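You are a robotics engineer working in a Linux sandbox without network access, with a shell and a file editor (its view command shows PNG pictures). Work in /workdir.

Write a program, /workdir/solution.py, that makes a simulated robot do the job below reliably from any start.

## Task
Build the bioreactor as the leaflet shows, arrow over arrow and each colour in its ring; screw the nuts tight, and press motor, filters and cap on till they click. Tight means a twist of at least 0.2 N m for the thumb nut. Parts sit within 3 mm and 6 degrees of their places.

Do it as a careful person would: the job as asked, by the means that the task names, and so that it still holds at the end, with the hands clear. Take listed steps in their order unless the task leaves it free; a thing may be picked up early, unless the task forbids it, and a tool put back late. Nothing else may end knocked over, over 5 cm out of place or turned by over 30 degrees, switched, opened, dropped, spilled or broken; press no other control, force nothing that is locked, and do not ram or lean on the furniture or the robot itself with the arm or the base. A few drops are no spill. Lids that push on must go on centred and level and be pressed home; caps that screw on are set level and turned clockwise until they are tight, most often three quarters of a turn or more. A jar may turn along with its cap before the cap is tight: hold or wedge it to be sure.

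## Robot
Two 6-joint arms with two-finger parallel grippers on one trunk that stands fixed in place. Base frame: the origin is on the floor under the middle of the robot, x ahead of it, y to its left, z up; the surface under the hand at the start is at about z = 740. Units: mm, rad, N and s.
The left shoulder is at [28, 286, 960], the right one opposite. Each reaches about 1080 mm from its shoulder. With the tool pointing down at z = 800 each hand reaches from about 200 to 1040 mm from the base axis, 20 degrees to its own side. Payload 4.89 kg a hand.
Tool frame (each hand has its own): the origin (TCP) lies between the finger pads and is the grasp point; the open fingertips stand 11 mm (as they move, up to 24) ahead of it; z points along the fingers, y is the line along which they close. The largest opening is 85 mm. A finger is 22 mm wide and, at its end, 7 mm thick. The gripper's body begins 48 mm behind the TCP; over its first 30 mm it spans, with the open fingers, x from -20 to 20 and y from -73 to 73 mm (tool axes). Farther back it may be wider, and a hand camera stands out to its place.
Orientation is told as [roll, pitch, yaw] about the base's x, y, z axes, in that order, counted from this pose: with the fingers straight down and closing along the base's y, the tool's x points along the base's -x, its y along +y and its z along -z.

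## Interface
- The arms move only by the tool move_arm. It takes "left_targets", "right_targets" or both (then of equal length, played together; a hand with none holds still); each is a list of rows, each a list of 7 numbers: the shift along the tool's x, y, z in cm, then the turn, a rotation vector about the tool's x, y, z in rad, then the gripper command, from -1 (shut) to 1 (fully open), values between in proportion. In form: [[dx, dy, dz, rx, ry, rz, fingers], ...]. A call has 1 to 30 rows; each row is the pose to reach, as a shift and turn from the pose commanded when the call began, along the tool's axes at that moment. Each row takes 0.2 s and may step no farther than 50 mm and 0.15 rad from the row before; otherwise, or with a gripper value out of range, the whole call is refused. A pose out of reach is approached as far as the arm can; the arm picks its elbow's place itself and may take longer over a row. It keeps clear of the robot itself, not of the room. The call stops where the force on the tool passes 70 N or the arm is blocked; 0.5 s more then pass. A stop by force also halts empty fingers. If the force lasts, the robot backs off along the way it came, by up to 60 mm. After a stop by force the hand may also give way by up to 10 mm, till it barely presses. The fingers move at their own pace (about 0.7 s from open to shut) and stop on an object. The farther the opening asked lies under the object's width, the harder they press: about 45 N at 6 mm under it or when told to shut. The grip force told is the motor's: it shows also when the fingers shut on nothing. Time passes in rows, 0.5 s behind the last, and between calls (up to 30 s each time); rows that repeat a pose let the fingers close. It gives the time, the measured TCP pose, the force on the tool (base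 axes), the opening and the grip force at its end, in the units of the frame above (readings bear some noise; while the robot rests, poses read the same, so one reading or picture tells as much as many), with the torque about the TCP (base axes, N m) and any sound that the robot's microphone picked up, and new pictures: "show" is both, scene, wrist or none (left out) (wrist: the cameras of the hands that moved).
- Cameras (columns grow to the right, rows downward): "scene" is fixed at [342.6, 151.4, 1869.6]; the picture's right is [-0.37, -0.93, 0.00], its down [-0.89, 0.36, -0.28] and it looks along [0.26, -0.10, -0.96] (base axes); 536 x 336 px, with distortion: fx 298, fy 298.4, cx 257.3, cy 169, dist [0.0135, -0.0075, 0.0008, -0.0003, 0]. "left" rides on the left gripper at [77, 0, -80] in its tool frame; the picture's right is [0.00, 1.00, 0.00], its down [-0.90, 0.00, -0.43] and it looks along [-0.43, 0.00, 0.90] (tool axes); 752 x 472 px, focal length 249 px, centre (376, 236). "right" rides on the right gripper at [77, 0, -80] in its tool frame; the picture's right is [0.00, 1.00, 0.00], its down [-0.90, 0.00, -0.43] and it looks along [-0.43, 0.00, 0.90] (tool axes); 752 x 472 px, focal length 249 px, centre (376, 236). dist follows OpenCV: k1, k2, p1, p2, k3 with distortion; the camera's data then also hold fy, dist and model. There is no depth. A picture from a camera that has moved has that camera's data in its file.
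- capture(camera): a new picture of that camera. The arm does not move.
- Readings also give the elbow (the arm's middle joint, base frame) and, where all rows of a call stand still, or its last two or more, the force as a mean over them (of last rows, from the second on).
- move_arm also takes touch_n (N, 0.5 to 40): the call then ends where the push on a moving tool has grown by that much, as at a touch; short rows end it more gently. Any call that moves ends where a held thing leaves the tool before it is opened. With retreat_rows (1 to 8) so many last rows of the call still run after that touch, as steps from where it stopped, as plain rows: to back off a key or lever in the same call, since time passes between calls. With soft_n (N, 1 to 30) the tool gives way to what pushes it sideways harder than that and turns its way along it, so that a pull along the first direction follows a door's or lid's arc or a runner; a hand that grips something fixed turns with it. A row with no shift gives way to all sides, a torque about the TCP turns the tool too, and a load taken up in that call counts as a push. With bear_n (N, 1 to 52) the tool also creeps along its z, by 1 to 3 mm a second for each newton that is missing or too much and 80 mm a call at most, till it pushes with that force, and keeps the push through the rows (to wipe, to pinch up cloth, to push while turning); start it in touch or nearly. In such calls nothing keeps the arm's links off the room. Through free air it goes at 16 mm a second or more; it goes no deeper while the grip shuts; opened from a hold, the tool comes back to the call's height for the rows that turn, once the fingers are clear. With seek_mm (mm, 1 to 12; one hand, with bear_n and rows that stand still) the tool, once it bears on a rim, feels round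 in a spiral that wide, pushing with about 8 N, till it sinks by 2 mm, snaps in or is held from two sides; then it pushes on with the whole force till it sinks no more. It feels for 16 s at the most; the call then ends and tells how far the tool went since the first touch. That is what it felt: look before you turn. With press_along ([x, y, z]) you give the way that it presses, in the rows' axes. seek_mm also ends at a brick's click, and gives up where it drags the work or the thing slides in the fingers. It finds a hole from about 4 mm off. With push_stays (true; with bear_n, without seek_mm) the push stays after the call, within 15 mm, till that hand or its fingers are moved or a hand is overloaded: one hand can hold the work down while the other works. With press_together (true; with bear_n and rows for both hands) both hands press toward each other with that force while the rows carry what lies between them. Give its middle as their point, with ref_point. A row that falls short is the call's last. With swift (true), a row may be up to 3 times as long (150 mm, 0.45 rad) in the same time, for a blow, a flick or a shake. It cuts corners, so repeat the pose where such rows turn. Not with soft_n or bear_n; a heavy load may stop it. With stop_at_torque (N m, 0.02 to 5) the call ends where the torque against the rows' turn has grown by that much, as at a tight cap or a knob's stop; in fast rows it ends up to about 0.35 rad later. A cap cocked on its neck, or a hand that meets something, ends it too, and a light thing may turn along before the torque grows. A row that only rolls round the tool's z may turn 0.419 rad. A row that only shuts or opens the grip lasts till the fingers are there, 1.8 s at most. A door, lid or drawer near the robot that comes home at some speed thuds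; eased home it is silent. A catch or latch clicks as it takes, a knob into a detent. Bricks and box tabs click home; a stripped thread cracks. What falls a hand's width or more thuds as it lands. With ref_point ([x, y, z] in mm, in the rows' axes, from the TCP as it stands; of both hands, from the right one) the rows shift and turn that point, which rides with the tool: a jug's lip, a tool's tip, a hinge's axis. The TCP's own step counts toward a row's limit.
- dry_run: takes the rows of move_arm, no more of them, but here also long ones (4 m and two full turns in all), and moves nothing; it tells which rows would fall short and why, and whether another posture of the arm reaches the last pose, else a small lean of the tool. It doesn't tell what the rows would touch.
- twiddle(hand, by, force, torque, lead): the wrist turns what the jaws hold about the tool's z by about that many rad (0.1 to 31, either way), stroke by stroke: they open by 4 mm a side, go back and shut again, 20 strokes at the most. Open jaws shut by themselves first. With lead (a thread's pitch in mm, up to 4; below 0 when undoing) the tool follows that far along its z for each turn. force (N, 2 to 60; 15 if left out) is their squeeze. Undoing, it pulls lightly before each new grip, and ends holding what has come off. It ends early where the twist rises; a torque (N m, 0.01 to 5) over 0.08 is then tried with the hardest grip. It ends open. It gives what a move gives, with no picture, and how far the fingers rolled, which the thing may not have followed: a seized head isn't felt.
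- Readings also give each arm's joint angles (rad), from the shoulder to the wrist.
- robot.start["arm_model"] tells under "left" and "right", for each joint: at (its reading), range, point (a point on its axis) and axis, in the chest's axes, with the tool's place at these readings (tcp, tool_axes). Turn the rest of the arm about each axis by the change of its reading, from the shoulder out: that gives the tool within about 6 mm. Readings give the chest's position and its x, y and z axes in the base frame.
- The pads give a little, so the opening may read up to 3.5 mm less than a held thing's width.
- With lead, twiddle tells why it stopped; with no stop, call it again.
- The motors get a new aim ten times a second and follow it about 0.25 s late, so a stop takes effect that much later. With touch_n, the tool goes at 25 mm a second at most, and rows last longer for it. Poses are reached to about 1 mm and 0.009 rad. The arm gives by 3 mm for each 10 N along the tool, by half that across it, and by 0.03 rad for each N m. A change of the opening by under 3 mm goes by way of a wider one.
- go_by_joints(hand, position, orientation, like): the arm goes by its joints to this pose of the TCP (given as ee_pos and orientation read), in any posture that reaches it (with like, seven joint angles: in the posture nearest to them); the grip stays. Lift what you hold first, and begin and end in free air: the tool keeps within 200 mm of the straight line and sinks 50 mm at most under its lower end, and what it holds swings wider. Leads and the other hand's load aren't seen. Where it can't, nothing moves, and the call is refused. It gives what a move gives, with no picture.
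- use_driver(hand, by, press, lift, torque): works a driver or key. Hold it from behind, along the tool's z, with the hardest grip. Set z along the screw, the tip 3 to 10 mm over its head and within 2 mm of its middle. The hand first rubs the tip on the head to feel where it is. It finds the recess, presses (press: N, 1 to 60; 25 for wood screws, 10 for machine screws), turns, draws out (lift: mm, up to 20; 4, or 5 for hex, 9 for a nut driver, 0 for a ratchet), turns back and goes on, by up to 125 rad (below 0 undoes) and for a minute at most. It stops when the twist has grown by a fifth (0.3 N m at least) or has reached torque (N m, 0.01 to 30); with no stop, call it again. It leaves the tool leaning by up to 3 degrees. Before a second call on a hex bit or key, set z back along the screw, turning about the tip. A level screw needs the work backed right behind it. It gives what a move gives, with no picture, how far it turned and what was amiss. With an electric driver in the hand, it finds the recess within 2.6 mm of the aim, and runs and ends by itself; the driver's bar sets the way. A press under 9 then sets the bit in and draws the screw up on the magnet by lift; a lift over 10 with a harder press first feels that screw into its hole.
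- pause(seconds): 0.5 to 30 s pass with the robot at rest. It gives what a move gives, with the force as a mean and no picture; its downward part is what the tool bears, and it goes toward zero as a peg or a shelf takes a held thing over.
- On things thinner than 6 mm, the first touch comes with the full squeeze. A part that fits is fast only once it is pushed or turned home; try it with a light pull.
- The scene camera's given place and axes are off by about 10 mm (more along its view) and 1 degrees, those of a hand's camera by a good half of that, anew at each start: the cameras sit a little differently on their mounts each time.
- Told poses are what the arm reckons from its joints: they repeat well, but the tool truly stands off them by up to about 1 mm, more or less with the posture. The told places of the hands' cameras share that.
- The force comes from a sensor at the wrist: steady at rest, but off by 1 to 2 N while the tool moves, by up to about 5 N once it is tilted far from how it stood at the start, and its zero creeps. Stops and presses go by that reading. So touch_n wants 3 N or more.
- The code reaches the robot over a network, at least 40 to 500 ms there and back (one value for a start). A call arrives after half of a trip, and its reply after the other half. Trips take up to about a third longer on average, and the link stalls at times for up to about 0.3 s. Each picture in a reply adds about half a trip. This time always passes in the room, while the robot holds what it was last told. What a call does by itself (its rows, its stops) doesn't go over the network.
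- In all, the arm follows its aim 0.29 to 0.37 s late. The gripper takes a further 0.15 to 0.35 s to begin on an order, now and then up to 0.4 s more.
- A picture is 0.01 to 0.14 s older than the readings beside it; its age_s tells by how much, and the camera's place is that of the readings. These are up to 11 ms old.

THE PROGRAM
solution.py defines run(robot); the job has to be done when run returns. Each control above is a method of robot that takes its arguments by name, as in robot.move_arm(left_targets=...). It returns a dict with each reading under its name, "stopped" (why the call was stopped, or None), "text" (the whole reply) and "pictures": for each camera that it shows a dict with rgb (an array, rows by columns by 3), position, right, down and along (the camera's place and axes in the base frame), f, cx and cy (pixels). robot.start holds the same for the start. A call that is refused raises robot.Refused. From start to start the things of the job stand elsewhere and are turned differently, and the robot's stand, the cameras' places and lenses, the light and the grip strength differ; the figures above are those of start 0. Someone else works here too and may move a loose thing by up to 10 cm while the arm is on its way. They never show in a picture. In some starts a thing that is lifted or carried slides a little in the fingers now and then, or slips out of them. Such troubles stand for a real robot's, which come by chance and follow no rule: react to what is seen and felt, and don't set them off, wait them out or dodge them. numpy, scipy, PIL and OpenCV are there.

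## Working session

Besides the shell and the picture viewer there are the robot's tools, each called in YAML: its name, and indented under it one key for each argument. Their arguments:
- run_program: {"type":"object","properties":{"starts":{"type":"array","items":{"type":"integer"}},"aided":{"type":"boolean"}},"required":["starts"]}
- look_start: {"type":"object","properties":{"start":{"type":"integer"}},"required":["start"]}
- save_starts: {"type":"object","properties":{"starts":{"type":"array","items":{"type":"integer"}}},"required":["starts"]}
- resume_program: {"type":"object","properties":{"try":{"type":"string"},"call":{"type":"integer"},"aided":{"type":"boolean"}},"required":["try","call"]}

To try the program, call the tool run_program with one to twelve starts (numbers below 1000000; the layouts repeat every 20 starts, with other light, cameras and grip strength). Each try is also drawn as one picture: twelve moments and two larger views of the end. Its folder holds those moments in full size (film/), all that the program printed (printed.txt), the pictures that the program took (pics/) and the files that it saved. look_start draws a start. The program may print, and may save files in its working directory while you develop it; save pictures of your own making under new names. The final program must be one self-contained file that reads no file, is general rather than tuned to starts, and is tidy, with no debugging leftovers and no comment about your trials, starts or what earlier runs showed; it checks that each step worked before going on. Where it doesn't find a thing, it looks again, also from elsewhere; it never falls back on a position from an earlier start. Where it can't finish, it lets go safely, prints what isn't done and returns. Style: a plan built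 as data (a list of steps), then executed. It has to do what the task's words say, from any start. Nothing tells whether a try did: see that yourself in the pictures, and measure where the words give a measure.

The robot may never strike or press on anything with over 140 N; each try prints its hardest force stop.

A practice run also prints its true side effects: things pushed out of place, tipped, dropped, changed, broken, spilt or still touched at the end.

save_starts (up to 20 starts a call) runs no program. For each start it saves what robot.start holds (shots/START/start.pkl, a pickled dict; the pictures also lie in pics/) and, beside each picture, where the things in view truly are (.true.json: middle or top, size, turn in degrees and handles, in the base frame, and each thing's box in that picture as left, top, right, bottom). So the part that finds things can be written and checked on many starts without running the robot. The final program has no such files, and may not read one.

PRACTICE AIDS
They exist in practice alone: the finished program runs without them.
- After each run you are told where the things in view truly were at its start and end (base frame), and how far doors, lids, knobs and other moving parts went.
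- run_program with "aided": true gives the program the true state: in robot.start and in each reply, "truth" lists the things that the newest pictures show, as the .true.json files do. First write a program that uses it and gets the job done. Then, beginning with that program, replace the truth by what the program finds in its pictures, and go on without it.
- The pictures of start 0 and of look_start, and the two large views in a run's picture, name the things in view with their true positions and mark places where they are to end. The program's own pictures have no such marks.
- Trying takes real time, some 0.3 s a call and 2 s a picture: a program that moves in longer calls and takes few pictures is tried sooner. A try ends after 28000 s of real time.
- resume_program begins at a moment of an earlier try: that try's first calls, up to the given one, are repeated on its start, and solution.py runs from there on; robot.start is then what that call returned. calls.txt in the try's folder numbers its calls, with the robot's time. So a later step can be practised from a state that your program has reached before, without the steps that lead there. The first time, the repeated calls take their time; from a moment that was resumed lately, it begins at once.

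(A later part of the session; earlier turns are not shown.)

```bash
cd /workdir && cat src/f_hand.py src/g_plan.py
```

```text
# ----------------------------------------------------------------------------- the arms

DOWN = turn(y=np.pi)
OPEN = 85.0
HOUSING = Body("housing", [Box(None, 60, 100, -20, 20, -118, -82), Box(None, -58, -30, -20, 20, -124, -82),
                           Tube(None, 40, -190, -98)]).skin(14)


def tool_pose(place, yaw=0.0, pitch=0.0):
    """The tool pointing down, swung forward by pitch and then turned by yaw."""
    return shift(*place) @ turn(z=yaw) @ turn(y=-pitch) @ DOWN


@lru_cache(maxsize=None)
def hand_skin(width):
    return np.vstack([gripper(width).skin(8), HOUSING])


@lru_cache(maxsize=None)
def part_skin(name):
    return Body(name, SHAPES[name]).skin(12)


class Trouble(Exception):
    """Something did not go as it should."""


Posture = namedtuple("Posture", "spare bearing roll joints")


class Hand:
    """One arm: what it can reach, and its moves."""

    def __init__(self, robot, name):
        self.robot, self.name = robot, name
        self.side = 1 if name == "left" else -1
        self.shoulder = np.array(robot.start["chest position"]) + robot.start["arm_model"][name]["point"][0]
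        self.reply = robot.start
        self.camera = Camera(robot.start["pictures"][name], self.pose)
        self.opening = OPEN
        self.load = None

    def reading(self, key):
        return np.array(self.reply[f"{self.name}_{key}"], float)

    @property
    def pose(self):
        pose = shift(*self.reading("ee_pos"))
        pose[:3, :3] = Rotation.from_euler("xyz", self.reading("orientation")).as_matrix()
        return pose @ DOWN

    @property
    def width(self):
        return float(self.reading("gripper_width"))

    def posture(self, tool):
        """For a tool pose: the reach to spare, the arm's bearing, the wrist's roll, and points along the arm."""
        wrist = tool[:3, 3] - 242 * tool[:3, 2] - self.shoulder
        bearing = np.arctan2(wrist[1], wrist[0]) + self.side * np.arcsin(min(1, 134 / np.hypot(*wrist[:2])))
        ahead, across = np.array([np.cos(bearing), np.sin(bearing), 0]), np.array([-np.sin(bearing), np.cos(bearing), 0])
        link = unit(np.cross(tool[:3, 2], across))
        end = wrist - 100 * link + 127 * self.side * across
        span = np.hypot(end @ ahead, end[2])
        rise = np.arctan2(end[2], end @ ahead) + np.arccos(np.clip((span ** 2 + 425 ** 2 - 392 ** 2) / (850 * span), -1, 1))
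        elbow = 425 * (np.cos(rise) * ahead + np.sin(rise) * UP)
        roll = np.arctan2(np.cross(link, tool[:3, 0]) @ tool[:3, 2], -link @ tool[:3, 0])
        joints = [wrist, wrist - 50 * link, wrist - 100 * link, (wrist - 100 * link + end) / 2, *np.linspace(end, elbow, 7)]
        return Posture(min(816 - span, span - 190, 100 * (3.0 - abs(roll))), bearing, roll, np.array(joints) + self.shoulder)

    def gaps(self, tool, width, bodies, load=None):
        """How far the hand, its arm and its load stay from each of the bodies, and last from the table."""
        skin = carry(tool, hand_skin(round(width)))
        above_table = skin[:, 2].min() - TABLE
        if load:
            skin = np.vstack([skin, carry(tool @ load.pose, part_skin(load.name))])
        joints, gaps = self.posture(tool).joints, []
        for body in bodies:
            own = carry(inverse(body.pose), skin)
            near = np.all((own > body.low - 30) & (own < body.high + 30), 1)
            by_arm = body.gap(joints).min() - 56 if joints[:, 2].min() < body.middle[2] + body.radius + 86 else 30
            gaps.append(min(30, by_arm, body.gap(skin[near]).min() if near.any() else 30))
        return np.array(gaps + [above_table + 4])

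    def glide(self, start, goal):
        """A function that gives the poses from start (0) to goal (1), rolling the way that the wrist allows."""
        ends = []
        for tool in (start, goal):
            frame = tool @ DOWN
            yaw = np.arctan2(frame[1, 0] - frame[0, 1], frame[0, 0] + frame[1, 1])
            posture = self.posture(tool)
            guess = posture.bearing + posture.roll
            ends.append(np.r_[tool[:3, 3], guess + wrap(yaw - guess), rotvec(turn(z=-yaw) @ frame)])

        def between(share):
            v = ends[0] + share * (ends[1] - ends[0])
            return shift(*v[:3]) @ turn(z=v[3]) @ turn(*v[4:]) @ DOWN
        change = ends[1] - ends[0]
        return between, np.linalg.norm(change[:3]), abs(change[3]) + np.linalg.norm(change[4:])

    def path(self, goals, step):
        """Row poses through the goals; long legs start and end gently."""
        poses = [self.pose]
        for goal in goals:
            between, length, angle = self.glide(poses[-1], goal)
            n = int(np.ceil(max(length / step, angle / 0.14, 1e-3)))
            if length > 0.5 or angle > 0.02 or goal is goals[-1]:
                paces = np.r_[0.35, np.ones(n - 1), 0.45, 0.2] if length > 30 and step > 10 else np.ones(n)
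                poses += [between(share) for share in np.cumsum(paces) / paces.sum()]
        return poses[1:]

    def send(self, rows, show="none", **options):
        """One call with these shifts (mm) and turns. Gives the reason for a stop, or None."""
        rows = np.c_[np.array(rows) * [0.1, 0.1, 0.1, 1, 1, 1], np.full(len(rows), 2 * self.opening / OPEN - 1)]
        self.reply = self.robot.move_arm(**{self.name + "_targets": rows.tolist()}, show=show, **options)
        stop = self.reply["stopped"]
        if self.load and stop and "left the tool" in stop:
            raise Trouble(f"the {self.load.name} slipped out of the fingers")
        return stop

    def play(self, poses, show="none", **options):
        """Runs the row poses, in as many calls as they take. Gives the reason for a stop, or None."""
        origin, stop = self.pose, None
        while poses and not stop:
            rows = []
            for pose in poses[:30]:
                relative = inverse(origin) @ pose
                rows.append([*relative[:3, 3], *rotvec(relative)])
                if np.linalg.norm(rows[-1][3:]) > 2.7:
                    break
            origin, poses = poses[len(rows) - 1], poses[len(rows):]
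            stop = self.send(rows, "none" if poses else show, **options)
        return stop

    def move(self, *goals, step=45, **options):
        return self.play(self.path(goals, step), **options)

    def twist(self, angle, pace, about, **options):
        """Turns about the upright through a point, clockwise from above, by pace a row at most."""
        own = inverse(self.pose)
        axis = own[:3, :3] @ -UP
        if axis[2] > 0.9995:
            axis = UP
        else:
            pace, options["ref_point"] = min(pace, 0.14), carry(own, about).tolist()
        count = min(int(np.ceil(abs(angle) / pace)), 30)
        turns = np.sign(angle) * np.minimum(pace * np.arange(1, count + 1), abs(angle))
        return self.send([[0, 0, 0, *(a * axis)] for a in turns], **options)

    def press(self, force, rows=1, **options):
        """Bears straight down with this force."""
        return self.send([np.zeros(6)] * rows, bear_n=force, press_along=(-self.pose[2, :3]).tolist(), **options)

    def grip(self, opening, **options):
        self.opening = float(np.clip(opening, 0, OPEN))
        return self.play([self.pose], **options)

    def view(self):
        """The picture that came with the last move, or else a new one."""
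        if self.name not in (self.reply.get("pictures") or {}):
            self.play([self.pose], show="wrist")
        return View(self.reply["pictures"][self.name], self.camera, gripper(self.width, self.pose))


# ----------------------------------------------------------------------------- the plan

Grip = namedtuple("Grip", "z width depth side", defaults=(0.0,))
Step = namedtuple("Step", "part base seat entry grip finish", defaults=("rest",))


def port_step(part, grip):
    depth = seat_depth(part)
    return Step(part, "head plate", (*PORTS[RACKED[part]], 12 - depth), depth, grip)


# A step: the part; what it sits on, and where in that thing's frame; how far above its seat it begins
# to engage; where it is gripped (height, width, fingertips' depth below that, offset); how it is made fast.
PLAN = [
    *[Step(f"{c} bottle", "stand", (*RINGS[c], DECK), 14, Grip(66, 24, 5.5)) for c in ("yellow", "green", "blue")],
    Step("vessel", "stand", (0, 0, DECK), 18, Grip(88, 10, 14, 57)),
    Step("gasket", "vessel", (0, 0, 81), 9, Grip(10.5, 15, 4, 54.5)),
    Step("head plate", "stand", (0, 0, 117), 20, Grip(19, 44, 5.5)),
    *[Step(f"nut {k + 1}", "head plate", (*xy, 14), 6, Grip(10.5, 27, 5), "screw") for k, xy in enumerate(STUDS)],
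    Step("stirrer", "head plate", (0, 0, -72), 97, Grip(110, 29, 7.5)),
    port_step("temperature probe", Grip(101, 16, 8)),
    port_step("oxygen probe", Grip(101, 16, 8)),
    port_step("acidity probe", Grip(101, 16, 8)),
    port_step("sampling pipe", Grip(84, 16, 7)),
    port_step("sparger", Grip(96, 16, 7)),
    port_step("condenser", Grip(55, 20, 8)),
    Step("motor", "stirrer", (0, 0, 118), 10, Grip(37, 31, 9), "click"),
    Step("cap", "sampling pipe", (0, 0, 91), 10, Grip(13, 13, 6), "click"),
    Step("air filter", "sparger", (0, 0, 103), 10, Grip(26, 6, 4.5), "click"),
    Step("exhaust filter", "condenser", (0, 0, 64), 10, Grip(26, 6, 4.5), "click"),
]
STEPS = {step.part: step for step in PLAN}

# Tool poses (x, y, z, yaw in degrees) from which the whole table is seen, and where an idle hand waits.
SURVEY = dict(left=[(760, 420, 1060, -20), (770, 170, 1060, -90), (520, 150, 1040, 0), (600, 300, 1040, 90), (520, 480, 1040, 10)],
              right=[(520, -170, 1040, 0), (780, -190, 1060, 80), (850, -380, 1030, 150), (790, -430, 1040, 0),
                     (620, -280, 1040, -90), (520, -480, 1040, -15)])
PARKING = dict(left=(440, 560, 1060, 10), right=(440, -560, 1060, -10))


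# ----------------------------------------------------------------------------- choosing grasps and ways

PICK_MARGIN, RELEASE_MARGIN = 12.0, 6.0
FLIGHT = TABLE + 140
Transfer = namedtuple("Transfer", "cost hand grasp pick place")


def raised(pose, by):
    return shift(z=by) @ pose


def grasp_pose(grip, pitch, side=1):
    """The tool in the part's frame; a pitched finger's lowest corner stays where an upright one's tip would be."""
    rise = grip.depth * (np.cos(pitch) - 1) + 11 * abs(np.sin(pitch))
    return shift(y=side * grip.side, z=grip.z + rise) @ turn(y=-pitch) @ DOWN @ shift(z=grip.depth - fingertip(grip.width))


def lift_height(name):
    return 15 + seat_depth(name) if name in RACKED else 25


def levelled(pose):
    """The same pose of a round part, spun about its axis so that its y is level."""
    if lean(pose) < 0.05:
        return pose
    return pose @ turn(z=np.arctan2(pose[2, 1], pose[2, 0]))


def stance_cost(hand, tool, width, lift, bodies):
    """How awkward it is to come down to a tool pose, and to rise from it by lift; infinite where it can't be done."""
    if tool[2, 2] > -0.45:
        return np.inf
    postures = [hand.posture(raised(tool, z)) for z in (0, lift)]
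    spare = min(p.spare for p in postures)
    if spare < 4:
        return np.inf
    gaps = hand.gaps(tool, width, bodies)
    for z in (15, 40) if gaps.min() > 0.5 else ():
        gaps = np.minimum(gaps, hand.gaps(raised(tool, z), width, bodies))
    if gaps.min() <= 0.5:
        return np.inf
    return 12 * np.exp(-gaps / 4).sum() + 4 * np.exp(-spare / 25) + 0.25 * abs(postures[0].roll) + 10 * (1 + tool[2, 2])


def plan_transfer(hands, body, goal, step, bodies):
    """The best way for one hand to take a part and bring it to a goal pose, or None."""
    grip, spins = step.grip, [turn(z=a) for a in np.radians(np.arange(0, 360, 10))]
    keyed = body.name == "head plate"
    start = body.pose if keyed else levelled(body.pose)
    lift = lift_height(body.name)
    ways = []
    for pitch in np.radians([0, 12, -12, 24, -24, 36, -36, 48, -48, 60, -60]):
        surcharge = 6 * abs(pitch) + 2 * (pitch < 0)
        if ways and min(w.cost for w in ways) < 2 * surcharge + 6:
            break
        for hand, side in product(hands, (1, -1) if grip.side else (1,)):
            grasp = grasp_pose(grip, pitch, side)
            if body.at(np.eye(4)).gap(carry(grasp, hand_skin(grip.width + 6))).min() < 0.5:
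                continue
            picks = np.array([stance_cost(hand, start @ s @ grasp, grip.width + PICK_MARGIN, lift, bodies)
                              + 40 * abs((start @ s)[2, 1]) for s in spins])
            if not np.isfinite(picks).any():
                continue
            places = np.array([stance_cost(hand, goal @ s @ grasp, grip.width + RELEASE_MARGIN, step.entry + 25, bodies)
                               for s in spins])
            i = np.argmin(picks + places) if keyed else np.argmin(picks)
            k = i if keyed else np.argmin(places)
            ways.append(Transfer(picks[i] + places[k] + surcharge, hand, grasp, start @ spins[i] @ grasp, goal @ spins[k] @ grasp))
    return min((w for w in ways if np.isfinite(w.cost)), key=lambda w: w.cost, default=None)


def within_reach(hand, tool):
    """The tool pose, drawn in toward the shoulder as far as it takes to reach it."""
    inward = unit((hand.shoulder - tool[:3, 3]) * [1, 1, 0])
    for _ in range(40):
        if hand.posture(tool).spare > 3:
            break
        tool = shift(*(5 * inward)) @ tool
    return tool


def plan_route(hand, goal, bodies):
    """Two poses by way of which the hand gets to the goal: up, across as low as is safe, and down."""
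    start, width = hand.pose, max(hand.width, hand.opening)
    skin = hand_skin(round(width))
    if hand.load:
        skin = np.vstack([skin, carry(hand.load.pose, part_skin(hand.load.name))])
    low = max(start[2, 3], goal[2, 3])
    if np.linalg.norm((goal - start)[:2, 3]) > 60:
        low = max(low, *(FLIGHT - (skin @ tool[2, :3]).min() for tool in (start, goal)))
    routes = []
    for z in low + np.arange(0, 260, 20):
        corners = [start, *(within_reach(hand, raised(tool, z - tool[2, 3])) for tool in (start, goal)), goal]
        margin = np.inf
        for leg in (1, 0, 2):
            between, length, angle = hand.glide(*corners[leg:leg + 2])
            for share in np.linspace(0, 1, int(length / 20 + angle / 0.15) + 2) if margin > -30 else ():
                tool = between(share)
                wanted = 20 if leg == 1 else min(3, np.linalg.norm((tool - corners[3 * (leg // 2)])[:2, 3]) - 3)
                margin = min(margin, hand.gaps(tool, width, bodies, hand.load).min() - wanted)
        routes.append((margin, corners[1:3]))
        if margin >= 0:
            break
    margin, corners = max(routes, key=lambda route: route[0])
    if margin < -16:
        raise Trouble("there is no clear way")
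    return corners
```

```bash
cd /workdir && cat src/h_build.py && cat mk.py devlog.py dev.py tools.py
```

```text
# ----------------------------------------------------------------------------- building

SURE = 0.45
BULKY = ("stand", "rack", "leaflet", "head plate")
NEAR = np.array([2, 2, 0.01, 1e-5, 1e-5, 0.02])
IN_HAND = np.array([1.5, 0.5, 1.0, 0.01, 0.03, 0.01])


def note(*words):
    print(*words)


class Builder:
    """Carries out the plan, step by step, and checks each step."""

    def __init__(self, robot):
        self.hands = [Hand(robot, "right"), Hand(robot, "left")]
        self.scene = Scene()
        self.built = ["stand"]
        self.origin = None

    # ---- getting about

    def travel(self, hand, goal, **options):
        """Brings the hand to a pose by a clear way, with the other hand parked."""
        for other in self.hands:
            x, y, z, yaw = PARKING[other.name]
            if other is not hand and np.linalg.norm(other.pose[:3, 3] - [x, y, z]) > 100:
                other.opening = OPEN
                self.go(other, tool_pose((x, y, z), np.radians(yaw)))
        self.go(hand, goal, **options)

    def go(self, hand, goal, **options):
        for _ in range(2):
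            obstacles = self.scene.but(hand.load.name) if hand.load else self.scene.but()
            stop = hand.move(*plan_route(hand, goal, obstacles), goal, **options)
            off = inverse(goal) @ hand.pose
            if stop:
                raise Trouble(f"the {hand.name} arm was stopped on its way: {stop}")
            if np.linalg.norm(off[:3, 3]) < 8 and np.linalg.norm(rotvec(off)) < 0.06:
                return
        raise Trouble(f"the {hand.name} arm fell short")

    # ---- looking

    def tour(self, variant=0):
        """Views of the whole table; each variant sees it from other places."""
        views = []
        for hand in self.hands:
            hand.opening = OPEN
            for x, y, z, yaw in SURVEY[hand.name]:
                goal = tool_pose((x + 35 * variant, y - 40 * hand.side * variant, z), np.radians(yaw - 25 * variant))
                self.travel(hand, within_reach(hand, goal), show="wrist")
                views.append(hand.view())
        return views

    def survey(self):
        """Calibrates both cameras and finds everything on the table."""
        scene, views = self.scene, [hand.view() for hand in self.hands]
        for variant in range(3):
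            views += self.tour(variant)
            if variant == 0:
                for hand in self.hands:
                    prepare_camera([view for view in views if view.camera is hand.camera])
                mosaic = Mosaic(views)
                landmarks = [scene.find_standing(name, mosaic) for name in ("stand", "rack", "head plate", "gasket", "blue bottle")]
                landmarks = [body for trust, body in landmarks if trust > 0.3]
                fit(landmarks, views, landmarks, reaches=(6, 4, 3, 2, 1.5), calibrate=True)
            self.locate([name for name in SHAPES if name not in scene.bodies], views)
            if all(name in scene.bodies for name in SHAPES if name != "strip"):
                return
        raise Trouble("not found: " + ", ".join(name for name in SHAPES if name not in scene.bodies))

    def locate(self, names, views, hints=()):
        """Searches the views for these things, wherever and however they lie."""
        scene, plain, masked = self.scene, Mosaic(views), None
        for name in names:
            found = [scene.best(name, hints, views, FREE)]
            if name in RACKED and "rack" in scene.bodies:
                hole = scene["rack"].pose @ shift(*RACK_HOLES[RACKED[name]], RACK_TOP - seat_depth(name))
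                found.append(scene.best(name, [hole], views, NEAR))
            elif name in BULKY:
                found.append(scene.find_standing(name, plain))
            elif name in MARKS:
                masked = masked or Mosaic(views, [body for body in scene.but(name) if body.name in BULKY])
                found.append(scene.find_standing(name, masked))
            if max(trust for trust, _ in found) < SURE + 0.1 and name in STEPS and name != "vessel":
                found.append(scene.find_fallen(name, plain))
            trust, body = max(found, key=lambda entry: entry[0])
            note("locate", name, round(trust, 2), body and body.place.round(1), body and round(np.degrees(lean(body.pose))))
            if trust > SURE:
                scene.bodies[name], scene.witnesses[name] = body, nearest_views(body.middle, views, 4)
        if all(name in names and name in scene.bodies for name in ("air filter", "exhaust filter")):
            poses = [scene["air filter"].pose, scene["exhaust filter"].pose]
            poses.sort(key=lambda pose: -colour_support(scene["air filter"].at(pose), views, scene.but("exhaust filter"), ["green"]))
            scene["air filter"].pose, scene["exhaust filter"].pose = poses

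    def relocate(self, name, hand, hints):
        """Looks for a thing that is not where it was: round the hand first, then all over the table."""
        self.scene.bodies.pop(name, None)
        x, y = hand.pose[:2, 3]
        views = []
        for dx, dy, yaw in ((0, 0, 0), (-30, 70, 1.4), (-30, -70, -1.4)):
            self.travel(hand, within_reach(hand, tool_pose((x + dx, y + dy, 1040 if x > 780 else 980), yaw)), show="wrist")
            views.append(hand.view())
        for variant in range(3):
            self.locate([name], views, hints)
            if name in self.scene.bodies:
                return
            views += self.tour(variant) if variant < 2 else []
        raise Trouble(f"the {name} is nowhere to be seen")

    def refit(self, body, view, freedom, hiding=()):
        """The body as a close view shows it, and how far that is to be trusted."""
        body, others = body.at(body.pose), self.scene.but(body.name) + list(hiding)
        tilted = lean(body.pose) > 0.1
        views = [view] + (self.scene.witnesses.get(body.name, []) if tilted else [])
        fit([body], views, others, FREE / 4 if tilted else freedom, (5, 3, 2, 1.5))
        trust = edge_support(body, [view], others)[0]
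        note("  refit", body.name, round(trust, 2), (body.place - self.scene[body.name].place).round(2), round(heading(body.pose) - heading(self.scene[body.name].pose), 4))
        return body, trust

    def track(self, base, view, hiding=()):
        """Follows the whole assembly as a close view shows it, and then the thing that the next part sits on."""
        scene = self.scene
        anchor = "head plate" if "head plate" in self.built else "stand"
        body, trust = self.refit(scene[anchor], view, NEAR, hiding)
        if trust < 0.3:
            raise Trouble(f"the {anchor} is not where it was")
        change = body.pose @ inverse(scene[anchor].pose)
        for name in self.built:
            scene[name].pose = change @ scene[name].pose
        if base != anchor:
            scene.bodies[base] = self.refit(scene[base], view, NEAR / 2, hiding)[0]

    # ---- taking a part

    def pick(self, step, way):
        hand, grip, scene = way.hand, step.grip, self.scene
        body = scene[step.part].at(way.pick @ inverse(way.grasp))
        hand.opening = grip.width + PICK_MARGIN
        top = carry(body.pose, part_skin(body.name))[:, 2].max()
        above = top - carry(way.pick, [0, 0, fingertip(grip.width)])[2] + 12
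        self.travel(hand, within_reach(hand, raised(way.pick, above + 20)), show="wrist")
        for heights in ((above, 0), (0,)):
            body, trust = self.refit(body, hand.view(), FLAT)
            if trust < 0.35:
                raise Trouble(f"the {body.name} is not where it was")
            tool = body.pose @ way.grasp
            if np.linalg.norm((tool - hand.pose)[:3, 3]) > 1.2:
                if hand.move(*[raised(tool, z) for z in heights], step=5, touch_n=5, show="wrist" if heights[0] else "none"):
                    raise Trouble(f"the fingers met something at the {body.name}")
        self.origin = hand.pose
        hand.grip(0)
        if abs(hand.width - grip.width) > 4:
            raise Trouble(f"the fingers missed the {body.name}")
        held = inverse(self.origin) @ body.pose
        hand.load = body.at(shift(y=-carry(held, carry(way.grasp, [0, 0, fingertip(grip.width)]))[1]) @ held)
        hand.move(raised(hand.pose, lift_height(body.name)), step=12)

    # ---- putting it in its place

    def aim(self, hand, step, seat):
        """From a view of the held part over its seat, the tool pose that seats it."""
        view = hand.view()
        held = hand.load.at(hand.pose @ hand.load.pose)
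        pivot = hand.pose @ shift(z=fingertip(step.grip.width) - step.grip.depth)
        fit([held], [view], self.scene.but(held.name), IN_HAND, (5, 3, 2, 1.5), pivot)
        change = inverse(pivot) @ held.pose @ inverse(hand.pose @ hand.load.pose) @ pivot
        note("  in hand", round(edge_support(held, [view], self.scene.but(held.name))[0], 2), change[:3, 3].round(2), rotvec(change).round(3))
        hand.load = held.at(inverse(hand.pose) @ held.pose)
        self.scene.bodies[held.name] = held
        self.track(step.base, view)
        return self.scene[step.base].pose @ seat @ inverse(hand.load.pose)

    def lower(self, hand, tool, entry):
        """Lowers the tool until it touches; gives its height over the seated pose."""
        heights = [hand.pose[2, 3] - tool[2, 3]]
        while heights[-1] > -3:
            careful = heights[-1] < 8 or entry - 4 < heights[-1] < entry + 6
            heights.append(heights[-1] - (1.2 if careful else 4))
        hand.play([raised(tool, z) for z in heights[1:]], touch_n=5)
        note("  lowered", (hand.pose - tool)[:3, 3].round(2))
        return hand.pose[2, 3] - tool[2, 3]

    def insert(self, hand, step, seat):
        tool = self.scene[step.base].pose @ seat @ inverse(hand.load.pose)
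        self.travel(hand, raised(tool, step.entry + 16), show="wrist")
        for _ in range(3):
            tool = self.aim(hand, step, seat)
            hand.move(raised(tool, step.entry + 7), step=5, show="wrist")
            tool = self.aim(hand, step, seat)
            slack = 5 if step.finish == "click" else 2.5
            left = self.lower(hand, tool, step.entry)
            if left > slack:
                hand.press(8, seek_mm=3)
                left = hand.pose[2, 3] - tool[2, 3]
                note("  sought", (hand.pose - tool)[:3, 3].round(2))
            if left < slack:
                return
            hand.move(raised(hand.pose, step.entry + 16 - left), step=8, show="wrist")
        raise Trouble(f"the {step.part} does not go in")

    def click(self, hand, step):
        for force in (12, 20, 30, 40):
            hand.press(force, rows=6)
            if "click" in hand.reply["text"]:
                return
        raise Trouble(f"the {step.part} did not click")

    def screw(self, hand, step):
        """Runs the nut down in long strokes with a light grip, and tightens it with a hard one."""
        nut = hand.pose @ hand.load.pose
        width, others = hand.width, self.scene.but(step.part)
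        hand.load = None

        def room(sense):
            angle = 0
            while abs(angle) < 6:
                tool = nut @ turn(z=angle + 0.1 * sense) @ inverse(nut) @ hand.pose
                posture = hand.posture(tool)
                if posture.spare < 8 or hand.gaps(tool, width + 8, others).min() < 2:
                    break
                angle += 0.1 * sense
            return abs(angle)
        hand.grip(width - 2)
        for stroke in range(14):
            stop = hand.twist(room(-1), 0.4, nut[:3, 3], stop_at_torque=0.1, bear_n=3)
            hand.grip(width + 8)
            if stop:
                break
            hand.twist(-room(1), 0.4, nut[:3, 3])
            hand.grip(width - 2)
        hand.twist(-min(room(1), 1.5), 0.4, nut[:3, 3])
        for _ in range(2):
            hand.grip(0)
            hand.twist(0.9, 0.03, nut[:3, 3], stop_at_torque=0.3)
            hand.grip(width + 8)

    def release(self, hand, step):
        hand.load = None
        hand.grip(step.grip.width + RELEASE_MARGIN)
        hand.move(raised(hand.pose, 55), step=15, show="wrist")

    def do(self, step):
        scene = self.scene
        goal = scene[step.base].pose @ shift(*step.seat)
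        way = plan_transfer(self.hands, scene[step.part], goal, step, scene.but(step.part))
        if way is None:
            raise Trouble(f"no hand can bring the {step.part} to its place")
        note("step", step.part, way.hand.name, round(way.cost, 1), "pitch", round(np.degrees(np.arcsin(way.grasp[0, 2]))))
        seat = inverse(scene[step.base].pose) @ way.place @ inverse(way.grasp)
        self.pick(step, way)
        self.insert(way.hand, step, seat)
        if step.finish == "click":
            self.click(way.hand, step)
        if step.finish == "screw":
            self.screw(way.hand, step)
            seat = seat @ shift(z=-step.entry)
        self.release(way.hand, step)
        scene[step.part].pose = scene[step.base].pose @ seat
        view = way.hand.view()
        self.track(step.base, view)
        scene[step.part].pose = scene[step.base].pose @ seat
        body, trust = self.refit(scene[step.part], view, NEAR)
        scene.bodies[step.part] = body
        self.built.append(step.part)

    def run(self):
        if not self.scene.bodies:
            self.survey()
        for step in PLAN:
            if step.part not in self.built:
                self.do(step)


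def run(robot):
    try:
        Builder(robot).run()
    except Trouble as trouble:
        print("Not done:", trouble)
"""mk.py [until=PART] [resume=RUN:CALL] [extra=file]  -> development solution.py"""
import sys,glob,pickle,base64,numpy as np
a=dict(x.split('=',1) for x in sys.argv[1:])
s=''.join(open(f).read() for f in sorted(glob.glob('/workdir/src/*.py')))
state=None; n0=0
if 'resume' in a:
    run,n=a['resume'].split(':'); n0=int(n)
    st=pickle.load(open(f'/workdir/runs/{run}/state_{n0:04d}.pkl','rb'))
    s0=pickle.load(open('/workdir/shots/0/start.pkl','rb'))
    def plain(x):
        if isinstance(x,np.ndarray): return x.tolist()
        if isinstance(x,dict): return {k:plain(v) for k,v in x.items()}
        if isinstance(x,(list,tuple)): return [plain(v) for v in x]
        return x
    st['start']={'arm_model':s0['arm_model'],'chest position':s0['chest position'],'pictures':{c:{k:v for k,v in p.items() if k!='rgb'} for c,p in s0['pictures'].items()}}
    state=base64.b64encode(pickle.dumps(plain(st))).decode()
if 'extra' in a: s+='\n'+open(a['extra']).read()
s+=f"\n_STATE={state!r}\n_N0={n0}\n_UNTIL={a.get('until')!r}\n"+open('/workdir/devlog.py').read()
open('/workdir/solution.py','w').write(s)
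compile(s,'solution.py','exec')
# ---- development wrapper (not part of the final program)
import pickle as _pk, base64 as _b64, traceback as _tb, time as _time
class _Log:
    def __init__(s,r):
        s._r=r; s.start=r.start; s.Refused=r.Refused; s.n=_N0; s.f=open('calls.log','w'); s.p=open('replies.pkl','wb'); s.keep(None,None,r.start)
    def keep(s,name,k,o):
        o=dict(o); o['pictures']={c:{**p,'rgb':cv2.imencode('.png',p['rgb'])[1]} for c,p in (o.get('pictures') or {}).items()}
        _pk.dump((s.n,name,k,o),s.p); s.p.flush()
    def __getattr__(s,name):
        fn=getattr(s._r,name)
        def call(**k):
            o=fn(**k); s.n+=1; s.keep(name,k,o)
            h=k.get('hand') or k.get('camera') or ('left' if 'left_targets' in k else 'right')
            opt=' '.join(f'{a}={np.round(b,2) if isinstance(b,(list,float)) else b}' for a,b in k.items() if not a.endswith('_targets') and b!='none')
            rows=k.get(h+'_targets')
            line=f"#{s.n} {name if name!='move_arm' else ''}{h[0]} {opt}"
            if rows: line+=f" n={len(rows)} {[round(v,2) for v in rows[-1]]}".replace(', ',',').replace('-0.0,','0,').replace('0.0,','0,')
            if h+'_ee_pos' in o:
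                line+=f" -> t={o['time']} p={o[h+'_ee_pos']} o={o[h+'_orientation']} F={o[h+'_force']} T={o[h+'_torque']} w={o[h+'_gripper_width']} g={o[h+'_grip_force']}".replace(', ',',')
                ex=[l for l in o['text'].split('\n') if l and not l.startswith(('left_','right_','time','chest','left joints','right joints','pictures','stopped'))]
                if o['stopped']: line+=f" STOP={o['stopped'].split(';')[0]}"
                if ex: line+=f" {ex}"
            s.f.write(line+'\n'); s.f.flush()
            return o
        return call
def note(*a):
    _LOG.f.write('   >> '+' '.join(str(x) for x in a)+'\n'); _LOG.f.flush()
_do=Builder.do
def _do2(self,step):
    st=dict(n=_LOG.n,part=step.part,poses={k:b.pose for k,b in self.scene.bodies.items()},built=list(self.built),cams={h.name:(h.camera.mount,h.camera.grey,h.opening) for h in self.hands})
    _pk.dump(st,open(f'state_{_LOG.n:04d}.pkl','wb')); note('STATE',_LOG.n,step.part,'cpu',round(_time.process_time()),'wall',round(_time.time()-_T0))
    if step.part==_UNTIL: raise SystemError('until')
    return _do(self,step)
Builder.do=_do2
_init=Builder.__init__
def _init2(self,robot):
    if _STATE:
        st=_pk.loads(_b64.b64decode(_STATE)); robot.start={**st['start'],**{k:v for k,v in robot.start.items() if k!='pictures'},'pictures':st['start']['pictures']}
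    _init(self,robot); globals()['_B']=self
    if _STATE:
        self.scene.bodies={k:Body(k,SHAPES[k],np.array(p)) for k,p in st['poses'].items()}; self.built=st['built']
        for h in self.hands:
            m,g,h.opening=st['cams'][h.name]; h.camera.mount=np.array(m); h.camera.grey=np.array(g,np.float32); h.reply={**h.reply,'pictures':{}}
Builder.__init__=_init2
_run=run
def run(robot):
    global _LOG,_T0
    _T0=_time.time()
    np.set_printoptions(precision=3,suppress=True,linewidth=170)
    _LOG=_Log(robot)
    try: _run(_LOG)
    except SystemError: pass
    except Exception: note(_tb.format_exc()); print(_tb.format_exc()[-600:])
    note('END wall',round(_time.time()-_T0))
import glob,sys,pickle,os
sys.path.insert(0,'/workdir')
import tools as TL
_src=''.join(open(f).read() for f in sorted(glob.glob('/workdir/src/*.py')))
open('/workdir/tmp/all_src.py','w').write(_src)
exec(compile(_src,'/workdir/tmp/all_src.py','exec'))
np.set_printoptions(precision=2,suppress=True,linewidth=170)
MOUNT=np.eye(4); MOUNT[:3,3]=[77,0,-80]
_a=np.arcsin(0.43); MOUNT[:3,:3]=np.array([[0,1,0],[-np.cos(_a),0,-np.sin(_a)],[-np.sin(_a),0,np.cos(_a)]]).T
def hand_pose(o,h):
    T=shift(*o[h+'_ee_pos']); T[:3,:3]=Rotation.from_euler('xyz',o[h+'_orientation']).as_matrix()@np.diag([-1.,1,-1]); return T
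def mk(p,cam,o,h): return View(p,cam,gripper(o[h+'_gripper_width'],hand_pose(o,h)))
def dm(c):
    T=inverse(MOUNT)@c.mount; return np.r_[T[:3,3],1000*rotvec(T)]
def draw(v,bodies,others=(),s=3,box=None,pad=15):
    E=[visible_edges(b,v,others)[1] for b in bodies]
    U=np.vstack(E)
    if box is None:
        if not len(U): return np.zeros((50,50,3),np.uint8)
        lo=np.maximum(U.min(0)-pad,0).astype(int); hi=(U.max(0)+pad).astype(int); box=(*lo,*hi)
    im=v.rgb[box[1]:box[3],box[0]:box[2],::-1]
    if s<0: s=-s/max(im.shape[:2])
    im=cv2.resize((255*(im/255.)**0.8).astype(np.uint8),None,fx=s,fy=s,interpolation=cv2.INTER_CUBIC)
    for u in U:
        q=(u-box[:2]+0.5)*s-0.5; cv2.circle(im,(int(round(q[0])),int(round(q[1]))),1,(255,255,0),-1)
    return im
def show(b): return f"{b.name}: {b.place} yaw {np.degrees(heading(b.pose)):.2f} lean {np.degrees(lean(b.pose)):.2f}"
import pickle,numpy as np,cv2,sys
def load(run,n):
    p,o=pickle.load(open(f'/workdir/runs/{run}/{n}.pkl','rb')); return p
def mont(ims,cols,out,labels=None):
    ims=[i.copy() for i in ims]
    if labels:
        for i,l in zip(ims,labels): cv2.putText(i,str(l),(5,20),0,0.6,(0,255,255),2)
    h=max(i.shape[0] for i in ims); w=max(i.shape[1] for i in ims)
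    ims=[cv2.copyMakeBorder(i,0,h-i.shape[0],0,w-i.shape[1],0) for i in ims]
    while len(ims)%cols: ims.append(ims[0]*0)
    cv2.imwrite(out,np.vstack([np.hstack(ims[r:r+cols]) for r in range(0,len(ims),cols)]))
def crops(run,names,out,box=(226,100,526,350),s=2.2,cols=2,flip=True):
    ims=[]
    for n in names:
        im=load(run,n)['rgb'][box[1]:box[3],box[0]:box[2],::-1]
        if flip: im=im[::-1,::-1]
        ims.append(cv2.resize(im,None,fx=s,fy=s,interpolation=cv2.INTER_CUBIC))
    mont(ims,cols,out,names)
from scipy.spatial.transform import Rotation as Rot
def pose(p,m):
    R=np.array([p['right'],p['down'],p['along']]).T
    u,_,vt=np.linalg.svd(R); R=u@vt
    return p['position']+R@m[:3], R@Rot.from_rotvec(m[3:6]).as_matrix()
def proj(p,m,X):
    c,R=pose(p,m); q=(np.asarray(X,float)-c)@R
    return np.stack([p['cx']+p['f']*q[...,0]/q[...,2],p['cy']+p['f']*q[...,1]/q[...,2]],-1)
def plane(p,m,O,U,V,ur,vr,s,grid=5):
    u=np.arange(ur[0],ur[1],1/s); v=np.arange(vr[1],vr[0],-1/s)
    X=np.array(O,float)+u[None,:,None]*np.array(U)+v[:,None,None]*np.array(V)
    uv=proj(p,m,X).astype(np.float32)
    im=cv2.remap(p['rgb'][:,:,::-1].copy(),uv[...,0],uv[...,1],cv2.INTER_CUBIC)
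    im=(255*(im/255.)**0.75).astype(np.uint8)
    if grid:
        for a in range(int(np.ceil(ur[0]/grid))*grid,int(ur[1]),grid):
            x=int(round((a-ur[0])*s))
            for b in range(int(np.ceil(vr[0]/grid))*grid,int(vr[1]),grid):
                y=int(round((vr[1]-b)*s)); cv2.circle(im,(x,y),1,(255,255,0) if a and b else (0,0,255),-1)
            if a%(2*grid)==0: cv2.putText(im,str(a),(x-8,im.shape[0]-3),0,0.35,(0,255,255),1)
        for b in range(int(np.ceil(vr[0]/grid))*grid,int(vr[1]),grid):
            if b%(2*grid)==0: cv2.putText(im,str(b),(1,int(round((vr[1]-b)*s))+3),0,0.35,(0,255,255),1)
    return im
def side(p,m,xy,z0,ur,vr,s,grid=5):
    c,R=pose(p,m); d=np.array([xy[0]-c[0],xy[1]-c[1],0]); d/=np.linalg.norm(d)
    return plane(p,m,[xy[0],xy[1],z0],[d[1],-d[0],0],[0,0,1],ur,vr,s,grid)
def top(p,m,xy,z,yaw,ur,vr,s,grid=5):
    a=np.radians(yaw)
    return plane(p,m,[xy[0],xy[1],z],[np.cos(a),np.sin(a),0],[-np.sin(a),np.cos(a),0],ur,vr,s,grid)
def tri(obs):
    A=np.zeros((3,3)); b=np.zeros(3)
    for p,m,uv in obs:
        c,R=pose(p,m); d=R@np.array([(uv[0]-p['cx'])/p['f'],(uv[1]-p['cy'])/p['f'],1]); d/=np.linalg.norm(d)
        M=np.eye(3)-np.outer(d,d); A+=M; b+=M@c
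    X=np.linalg.solve(A,b)
    return X,[np.round(proj(p,m,X)-uv,1) for p,m,uv in obs]
ML=np.array([1.083,-2.91,5.97,-.0093,.0056,-.0071])
MR=np.array([-2.55,1.75,-2.75,.0076,.0055,.0019])
```

```bash
cd /workdir && python3 mk.py && ls runs | tail -5
```

```text
006_start7
006_start8
006_start9
007_start0
008_start0
```

run_program:
  starts: [0]

```text
start 0: the program ran to its end; ended at 183 s after 39 calls; force stops 0; side effects: none; picture: runs/009_start0/film.png
truly, at the start (base frame, mm): bioreactor stand middle [707.0, -42.0, 809.0], turned 12.0 degrees; base bottle middle [532.0, -232.0, 776.0], turned 20.0 degrees; antifoam bottle middle [661.0, -438.0, 776.0], turned 104.0 degrees; glucose bottle middle [696.0, -542.0, 776.0], turned 49.0 degrees; culture vessel middle [558.0, 380.0, 785.0], turned 147.0 degrees; vessel gasket middle [582.0, 165.0, 746.0], turned -102.0 degrees; head plate middle [759.0, 352.0, 753.0], turned -86.0 degrees; acidity probe middle [760.0, -240.0, 827.0], turned -89.0 degrees; oxygen probe middle [761.0, -290.0, 827.0], turned -89.0 degrees; temperature probe middle [762.0, -340.0, 827.0], turned -89.0 degrees; gas sparger middle [763.0, -390.0, 820.0], turned -89.0 degrees; sampling pipe middle [811.0, -389.0, 826.0], turned -89.0 degrees; exhaust condenser middle [810.0, -334.0, 869.0], turned -89.0 degrees; stirrer shaft middle [498.0, -301.0, 804.0], turned 167.0 degrees; thumb nut middle [473.0, 236.0, 748.0], turned 176.0 degrees; thumb nut middle [488.0, -86.0, 748.0], turned -98.0 degrees
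truly, at the end (base frame, mm): bioreactor stand middle [707.0, -42.0, 809.0], turned 12.0 degrees; base bottle middle [532.0, -232.0, 776.0], turned 20.0 degrees; antifoam bottle middle [661.0, -438.0, 776.0], turned 104.0 degrees; glucose bottle middle [696.0, -542.0, 776.0], turned 49.0 degrees; culture vessel middle [558.0, 380.0, 785.0], turned 147.0 degrees; vessel gasket middle [582.0, 165.0, 746.0], turned -102.0 degrees; head plate middle [759.0, 352.0, 753.0], turned -86.0 degrees; acidity probe middle [760.0, -240.0, 827.0], turned -89.0 degrees; oxygen probe middle [761.0, -290.0, 827.0], turned -89.0 degrees; temperature probe middle [762.0, -340.0, 827.0], turned -89.0 degrees; gas sparger middle [763.0, -390.0, 820.0], turned -89.0 degrees; sampling pipe middle [811.0, -389.0, 826.0], turned -89.0 degrees; exhaust condenser middle [810.0, -334.0, 869.0], turned -89.0 degrees; stirrer shaft middle [498.0, -301.0, 804.0], turned 167.0 degrees; thumb nut middle [473.0, 236.0, 748.0], turned 176.0 degrees; thumb nut middle [488.0, -86.0, 748.0], turned -98.0 degrees
Not done: not found: temperature probe, oxygen probe, acidity probe, condenser
```

```bash
cd /workdir && cut -c1-260 runs/009_start0/calls.log | head -100
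```

```text
#1 l  n=13 [9.47,39.06,-1.19,0,0,-0.17,1.0] -> t=3.6 p=[440.0,560.0,1059.0] o=[0.0,0.0,0.176] F=[-0.2,-0.2,0.2] T=[0.05,-0.01,-0.01] w=85.3 g=0.1
#2 r show=wrist n=7 [9.6,11.08,2.09,0,0,0,1.0] -> t=5.8 p=[519.4,-170.2,1040.5] o=[0.0,0.0,0.0] F=[0.1,-0.1,0.8] T=[0.01,0.01,0.02] w=85.3 g=0.1
#3 r show=wrist n=14 [-26.06,-1.98,-1.95,0,0,-1.4,1.0] -> t=9.6 p=[780.5,-189.4,1059.5] o=[0.002,0.0,1.398] F=[0.1,0.0,0.4] T=[-0.02,0.03,0.03] w=85.3 g=0.0
#4 r show=wrist n=12 [17.58,-10.13,2.93,0,0,-1.22,1.0] -> t=12.8 p=[849.8,-380.9,1030.4] o=[-0.003,-0.003,2.616] F=[0.4,0.1,0.5] T=[-0.02,0.05,0.02] w=85.3 g=0.1
#5 r show=wrist n=23 [-2.71,7.24,-0.97,0,0,2.62,1.0] -> t=18.2 p=[790.1,-429.3,1039.8] o=[-0.005,0.0,0.002] F=[0.3,-0.3,0.2] T=[0.06,0.06,0.04] w=85.3 g=0.1
#6 r show=wrist n=15 [16.98,14.96,-0.09,0,0,1.57,1.0] -> t=21.9 p=[619.9,-279.5,1039.6] o=[0.003,-0.002,-1.569] F=[0.3,-0.4,0.2] T=[0.06,0.04,0.03] w=85.3 g=0.1
#7 r show=wrist n=13 [-20.03,-10.03,-0.03,0,0,-1.31,1.0] -> t=25.3 p=[519.8,-480.3,1039.4] o=[0.002,0.002,-0.263] F=[0.0,0.2,0.1] T=[-0.05,-0.01,0.03] w=85.3 g=0.0
#8 r  n=7 [5.64,-9.77,-2.07,0,0,-0.09,1.0] -> t=27.5 p=[439.6,-559.6,1060.2] o=[0.004,0.002,-0.174] F=[0.5,0.1,0.2] T=[-0.01,0.08,0.03] w=85.3 g=0.0
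#9 l show=wrist n=12 [-29.05,-19.39,-0.1,0,0,0.53,1.0] -> t=30.6 p=[760.0,419.6,1061.4] o=[0.0,-0.002,-0.349] F=[-0.3,0.4,-0.7] T=[-0.06,-0.03,-0.03] w=85.3 g=0.0
#10 l show=wrist n=12 [-9.47,-23.11,0.16,0,0,1.22,1.0] -> t=33.8 p=[769.4,169.5,1059.3] o=[0.002,-0.003,-1.571] F=[0.1,1.0,-0.1] T=[-0.13,0.03,-0.02] w=85.3 g=0.1
#11 l show=wrist n=15 [-1.95,-24.94,1.89,0,0,-1.57,1.0] -> t=37.6 p=[519.9,150.7,1041.3] o=[0.002,0.003,0.0] F=[-0.1,0.4,0.4] T=[-0.07,0.0,0.01] w=85.3 g=0.0
#12 l show=wrist n=15 [-8.01,14.93,0.14,0,0,-1.57,1.0] -> t=41.4 p=[600.3,300.2,1039.7] o=[0.002,-0.005,1.571] F=[-0.5,0.4,-0.5] T=[-0.06,-0.07,-0.01] w=85.3 g=0.1
#13 l show=wrist n=14 [-17.98,8.03,0.08,0.01,0,1.4,1.0] -> t=45.0 p=[520.2,479.5,1039.4] o=[0.0,-0.001,0.176] F=[-0.7,-0.3,0.0] T=[0.04,-0.1,-0.01] w=85.3 g=0.2
   >> locate stand 0.79 [678.4 -49.9 740. ] 0
   >> locate rack 0.7 [ 786.2 -313.8  740. ] 0
   >> locate leaflet 0.61 [894.4 144.5 740. ] 0
   >> locate head plate 0.78 [759.2 351.8 740. ] 0
   >> locate strip 0.78 [ 635.1 -314.9  740. ] 0
   >> locate vessel 0.85 [558.7 380.  740. ] 0
   >> locate gasket 0.93 [582.5 165.1 740. ] 0
   >> locate stirrer 0.74 [ 497.8 -300.6  740. ] 0
   >> locate temperature probe 0.33 [717.1 385.8 932.1] 152
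   >> locate oxygen probe 0.43 [721.3 374.4 850.4] 153
   >> locate acidity probe 0.36 [752.4 434.8 699.8] 54
   >> locate condenser 0.36 [802.2 -93.6 778. ] 89
   >> locate sampling pipe 0.37 [731.1 295.1 795. ] 123
   >> locate sparger 0.34 [720.6 284.9 734.1] 58
   >> locate green bottle 0.73 [ 695.5 -541.6  740. ] 0
   >> locate yellow bottle 0.79 [ 661.3 -438.4  740. ] 0
   >> locate blue bottle 0.85 [ 532.  -232.4  740. ] 0
   >> locate motor 0.79 [743.3 108.3 740. ] 0
   >> locate nut 1 0.89 [473.4 235.9 740. ] 0
   >> locate nut 2 0.94 [508.1  10.4 740. ] 0
   >> locate nut 3 0.91 [488.8 -86.4 740. ] 0
   >> locate cap 0.69 [ 973.1 -275.5  740. ] 0
   >> locate exhaust filter 0.8 [ 641. -193.  740.] 0
   >> locate air filter 0.77 [ 572.8 -343.5  740. ] 0
#14 l  n=7 [6.48,9.33,-2.07,0,0,0,1.0] -> t=74.9 p=[440.2,560.5,1059.6] o=[0.0,-0.001,0.176] F=[-0.2,0.2,0.5] T=[-0.02,-0.04,-0.01] w=85.3 g=0.1
#15 r show=wrist n=13 [-3.93,44.3,2.19,0,0,0.26,1.0] -> t=78.3 p=[556.0,-130.2,1038.8] o=[-0.003,-0.006,-0.438] F=[-0.1,-0.3,0.7] T=[0.03,0.0,0.04] w=85.3 g=0.0
#16 r show=wrist n=15 [-24.31,9.19,-2.0,-0.01,0,-1.4,1.0] -> t=82.1 p=[814.8,-150.5,1059.0] o=[0.004,0.005,0.96] F=[-0.2,-0.7,-0.1] T=[0.11,-0.04,0.03] w=85.3 g=0.0
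#17 r show=wrist n=12 [11.48,-16.63,2.89,0.01,0,-1.22,1.0] -> t=85.3 p=[885.1,-340.2,1029.2] o=[-0.007,-0.004,2.18] F=[0.7,-0.3,0.4] T=[0.01,0.08,0.04] w=85.3 g=0.0
#18 r show=wrist n=23 [0.64,7.77,-1.14,0,0.01,2.62,1.0] -> t=90.8 p=[825.6,-389.8,1040.6] o=[-0.005,-0.002,-0.436] F=[0.5,0.1,0.3] T=[-0.04,0.06,0.01] w=85.3 g=0.1
#19 r show=wrist n=15 [21.79,6.37,-0.02,0,0.01,1.57,1.0] -> t=94.6 p=[654.7,-240.5,1039.8] o=[0.0,0.002,-2.007] F=[0.6,-0.8,0.0] T=[0.09,0.08,0.02] w=85.3 g=0.0
#20 r show=wrist n=13 [-22.29,-0.61,-0.06,0,0,-1.31,1.0] -> t=98.0 p=[554.6,-439.5,1039.9] o=[0.0,0.0,-0.7] F=[0.4,0.0,-0.1] T=[0.01,0.1,0.01] w=85.3 g=0.0
#21 r  n=8 [1.0,-16.6,-2.01,0,0,-0.53,1.0] -> t=100.4 p=[440.5,-560.3,1060.9] o=[-0.002,-0.004,-0.173] F=[0.4,0.1,-0.1] T=[-0.03,0.08,-0.01] w=85.3 g=0.0
#22 l show=wrist n=12 [-31.77,-23.98,-0.01,0,0,0.96,1.0] -> t=103.6 p=[794.7,378.2,1060.1] o=[0.0,-0.003,-0.787] F=[-0.2,0.9,0.0] T=[-0.14,-0.02,-0.02] w=85.3 g=0.0
#23 l show=wrist n=12 [-18.31,-16.79,0.06,0,0,1.22,1.0] -> t=106.8 p=[804.0,130.1,1061.3] o=[0.001,-0.004,-2.009] F=[-0.1,0.3,-0.1] T=[-0.05,-0.01,-0.01] w=85.3 g=0.1
#24 l show=wrist n=15 [-12.38,-21.7,2.16,0,0,-1.57,1.0] -> t=110.7 p=[554.5,110.8,1040.2] o=[0.005,0.005,-0.442] F=[-0.2,-0.2,-0.3] T=[0.01,-0.03,0.0] w=85.3 g=0.0
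#25 l show=wrist n=15 [-0.89,16.93,0.1,0.01,0,-1.58,1.0] -> t=114.5 p=[634.9,260.1,1039.1] o=[0.0,0.005,1.136] F=[-0.8,0.6,-0.9] T=[-0.12,-0.13,0.0] w=85.3 g=0.1
#26 l show=wrist n=15 [-12.95,14.82,-0.15,0,0,1.4,1.0] -> t=118.3 p=[554.1,440.1,1039.5] o=[0.0,-0.004,-0.257] F=[0.0,0.1,-0.4] T=[-0.02,-0.01,-0.01] w=85.3 g=0.0
   >> locate temperature probe 0.43 [758.4 286.2 670.1] 18
   >> locate oxygen probe 0.39 [721.5 306.2 676.3] 18
   >> locate acidity probe 0.4 [740.2 406.1 674.6] 27
   >> locate condenser 0.41 [769.2 377.5 754.7] 108
   >> locate sampling pipe 0.55 [832.5 356.  683.7] 33
   >> locate sparger 0.47 [787.6 429.8 685.2] 37
#27 l  n=8 [14.07,8.7,-2.11,0,0,-0.43,1.0] -> t=138.1 p=[440.3,559.9,1060.3] o=[-0.002,0.001,0.168] F=[-0.2,-0.4,-0.4] T=[0.06,-0.03,-0.01] w=85.3 g=0.1
#28 r show=wrist n=14 [-6.62,48.91,2.02,0,0,0.7,1.0] -> t=141.7 p=[589.6,-89.6,1040.4] o=[-0.002,0.006,-0.871] F=[0.4,-0.2,0.4] T=[0.04,0.06,0.02] w=85.3 g=0.1
#29 r show=wrist n=15 [-18.16,18.13,-2.11,0,-0.01,-1.39,1.0] -> t=145.5 p=[845.3,-112.6,1060.2] o=[-0.002,-0.003,0.524] F=[-0.2,-0.3,0.1] T=[0.02,-0.01,0.01] w=85.3 g=0.0
#30 r show=wrist n=14 [3.84,-19.58,3.05,0,0,-1.22,1.0] -> t=149.2 p=[909.2,-301.4,1030.2] o=[0.005,0.001,1.746] F=[0.2,-0.4,0.0] T=[0.05,0.03,0.03] w=85.3 g=0.2
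#31 r show=wrist n=23 [3.93,5.7,-0.95,0,-0.01,2.62,1.0] -> t=154.6 p=[860.2,-349.4,1039.8] o=[0.005,-0.002,-0.871] F=[0.4,-0.2,0.1] T=[0.06,0.08,0.03] w=85.3 g=0.1
#32 r show=wrist n=15 [22.39,-3.4,-0.08,0.01,0,1.57,1.0] -> t=158.4 p=[690.8,-199.6,1040.2] o=[0.002,-0.002,-2.447] F=[0.1,-0.8,-0.2] T=[0.11,0.02,0.02] w=85.3 g=0.1
#33 r show=wrist n=13 [-20.57,8.94,0.08,0,0,-1.31,1.0] -> t=161.9 p=[589.6,-400.2,1039.8] o=[-0.002,0.005,-1.133] F=[0.1,-0.4,0.5] T=[0.05,0.03,0.02] w=85.3 g=0.0
#34 r  n=11 [-8.12,-20.33,-2.02,0,-0.01,-0.96,1.0] -> t=164.9 p=[440.2,-559.0,1060.3] o=[0.002,-0.004,-0.173] F=[0.7,-0.6,-0.1] T=[0.1,0.09,-0.01] w=85.3 g=0.0
#35 l show=wrist n=13 [-34.74,-28.2,0.05,0,0,1.39,1.0] -> t=168.3 p=[831.3,341.6,1059.1] o=[-0.004,0.004,-1.219] F=[-1.1,0.3,-0.5] T=[-0.07,-0.13,0.01] w=85.3 g=0.1
#36 l show=wrist n=13 [-23.92,-7.85,-0.15,-0.01,0,1.22,1.0] -> t=171.7 p=[839.9,90.3,1059.6] o=[0.005,0.005,-2.439] F=[-0.4,0.7,-0.4] T=[-0.12,-0.07,-0.01] w=85.3 g=0.1
#37 l show=wrist n=15 [-20.39,-14.61,1.79,0.01,0,-1.57,1.0] -> t=175.6 p=[590.1,70.5,1041.3] o=[0.003,0.004,-0.878] F=[-0.1,0.3,-0.1] T=[-0.05,-0.02,0.0] w=85.3 g=0.2
#38 l show=wrist n=15 [6.4,15.7,0.2,0.01,0,-1.58,1.0] -> t=179.4 p=[670.4,220.6,1038.9] o=[0.0,0.004,0.703] F=[-0.5,0.0,0.4] T=[0.0,-0.07,-0.02] w=85.3 g=0.0
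#39 l show=wrist n=15 [-5.46,18.88,-0.13,0,0,1.4,1.0] -> t=183.2 p=[589.9,399.8,1039.8] o=[-0.004,0.0,-0.697] F=[-0.2,-0.2,-0.6] T=[0.04,-0.04,-0.01] w=85.3 g=0.0
   >> locate temperature probe 0.41 [758.7 278.  676.5] 25
   >> locate oxygen probe 0.36 [729.7 390.1 841.8] 146
   >> locate acidity probe 0.4 [736.9 411.  664.5] 27
   >> locate condenser 0.35 [792.5 380.1 744. ] 76
   >> END wall 211
```

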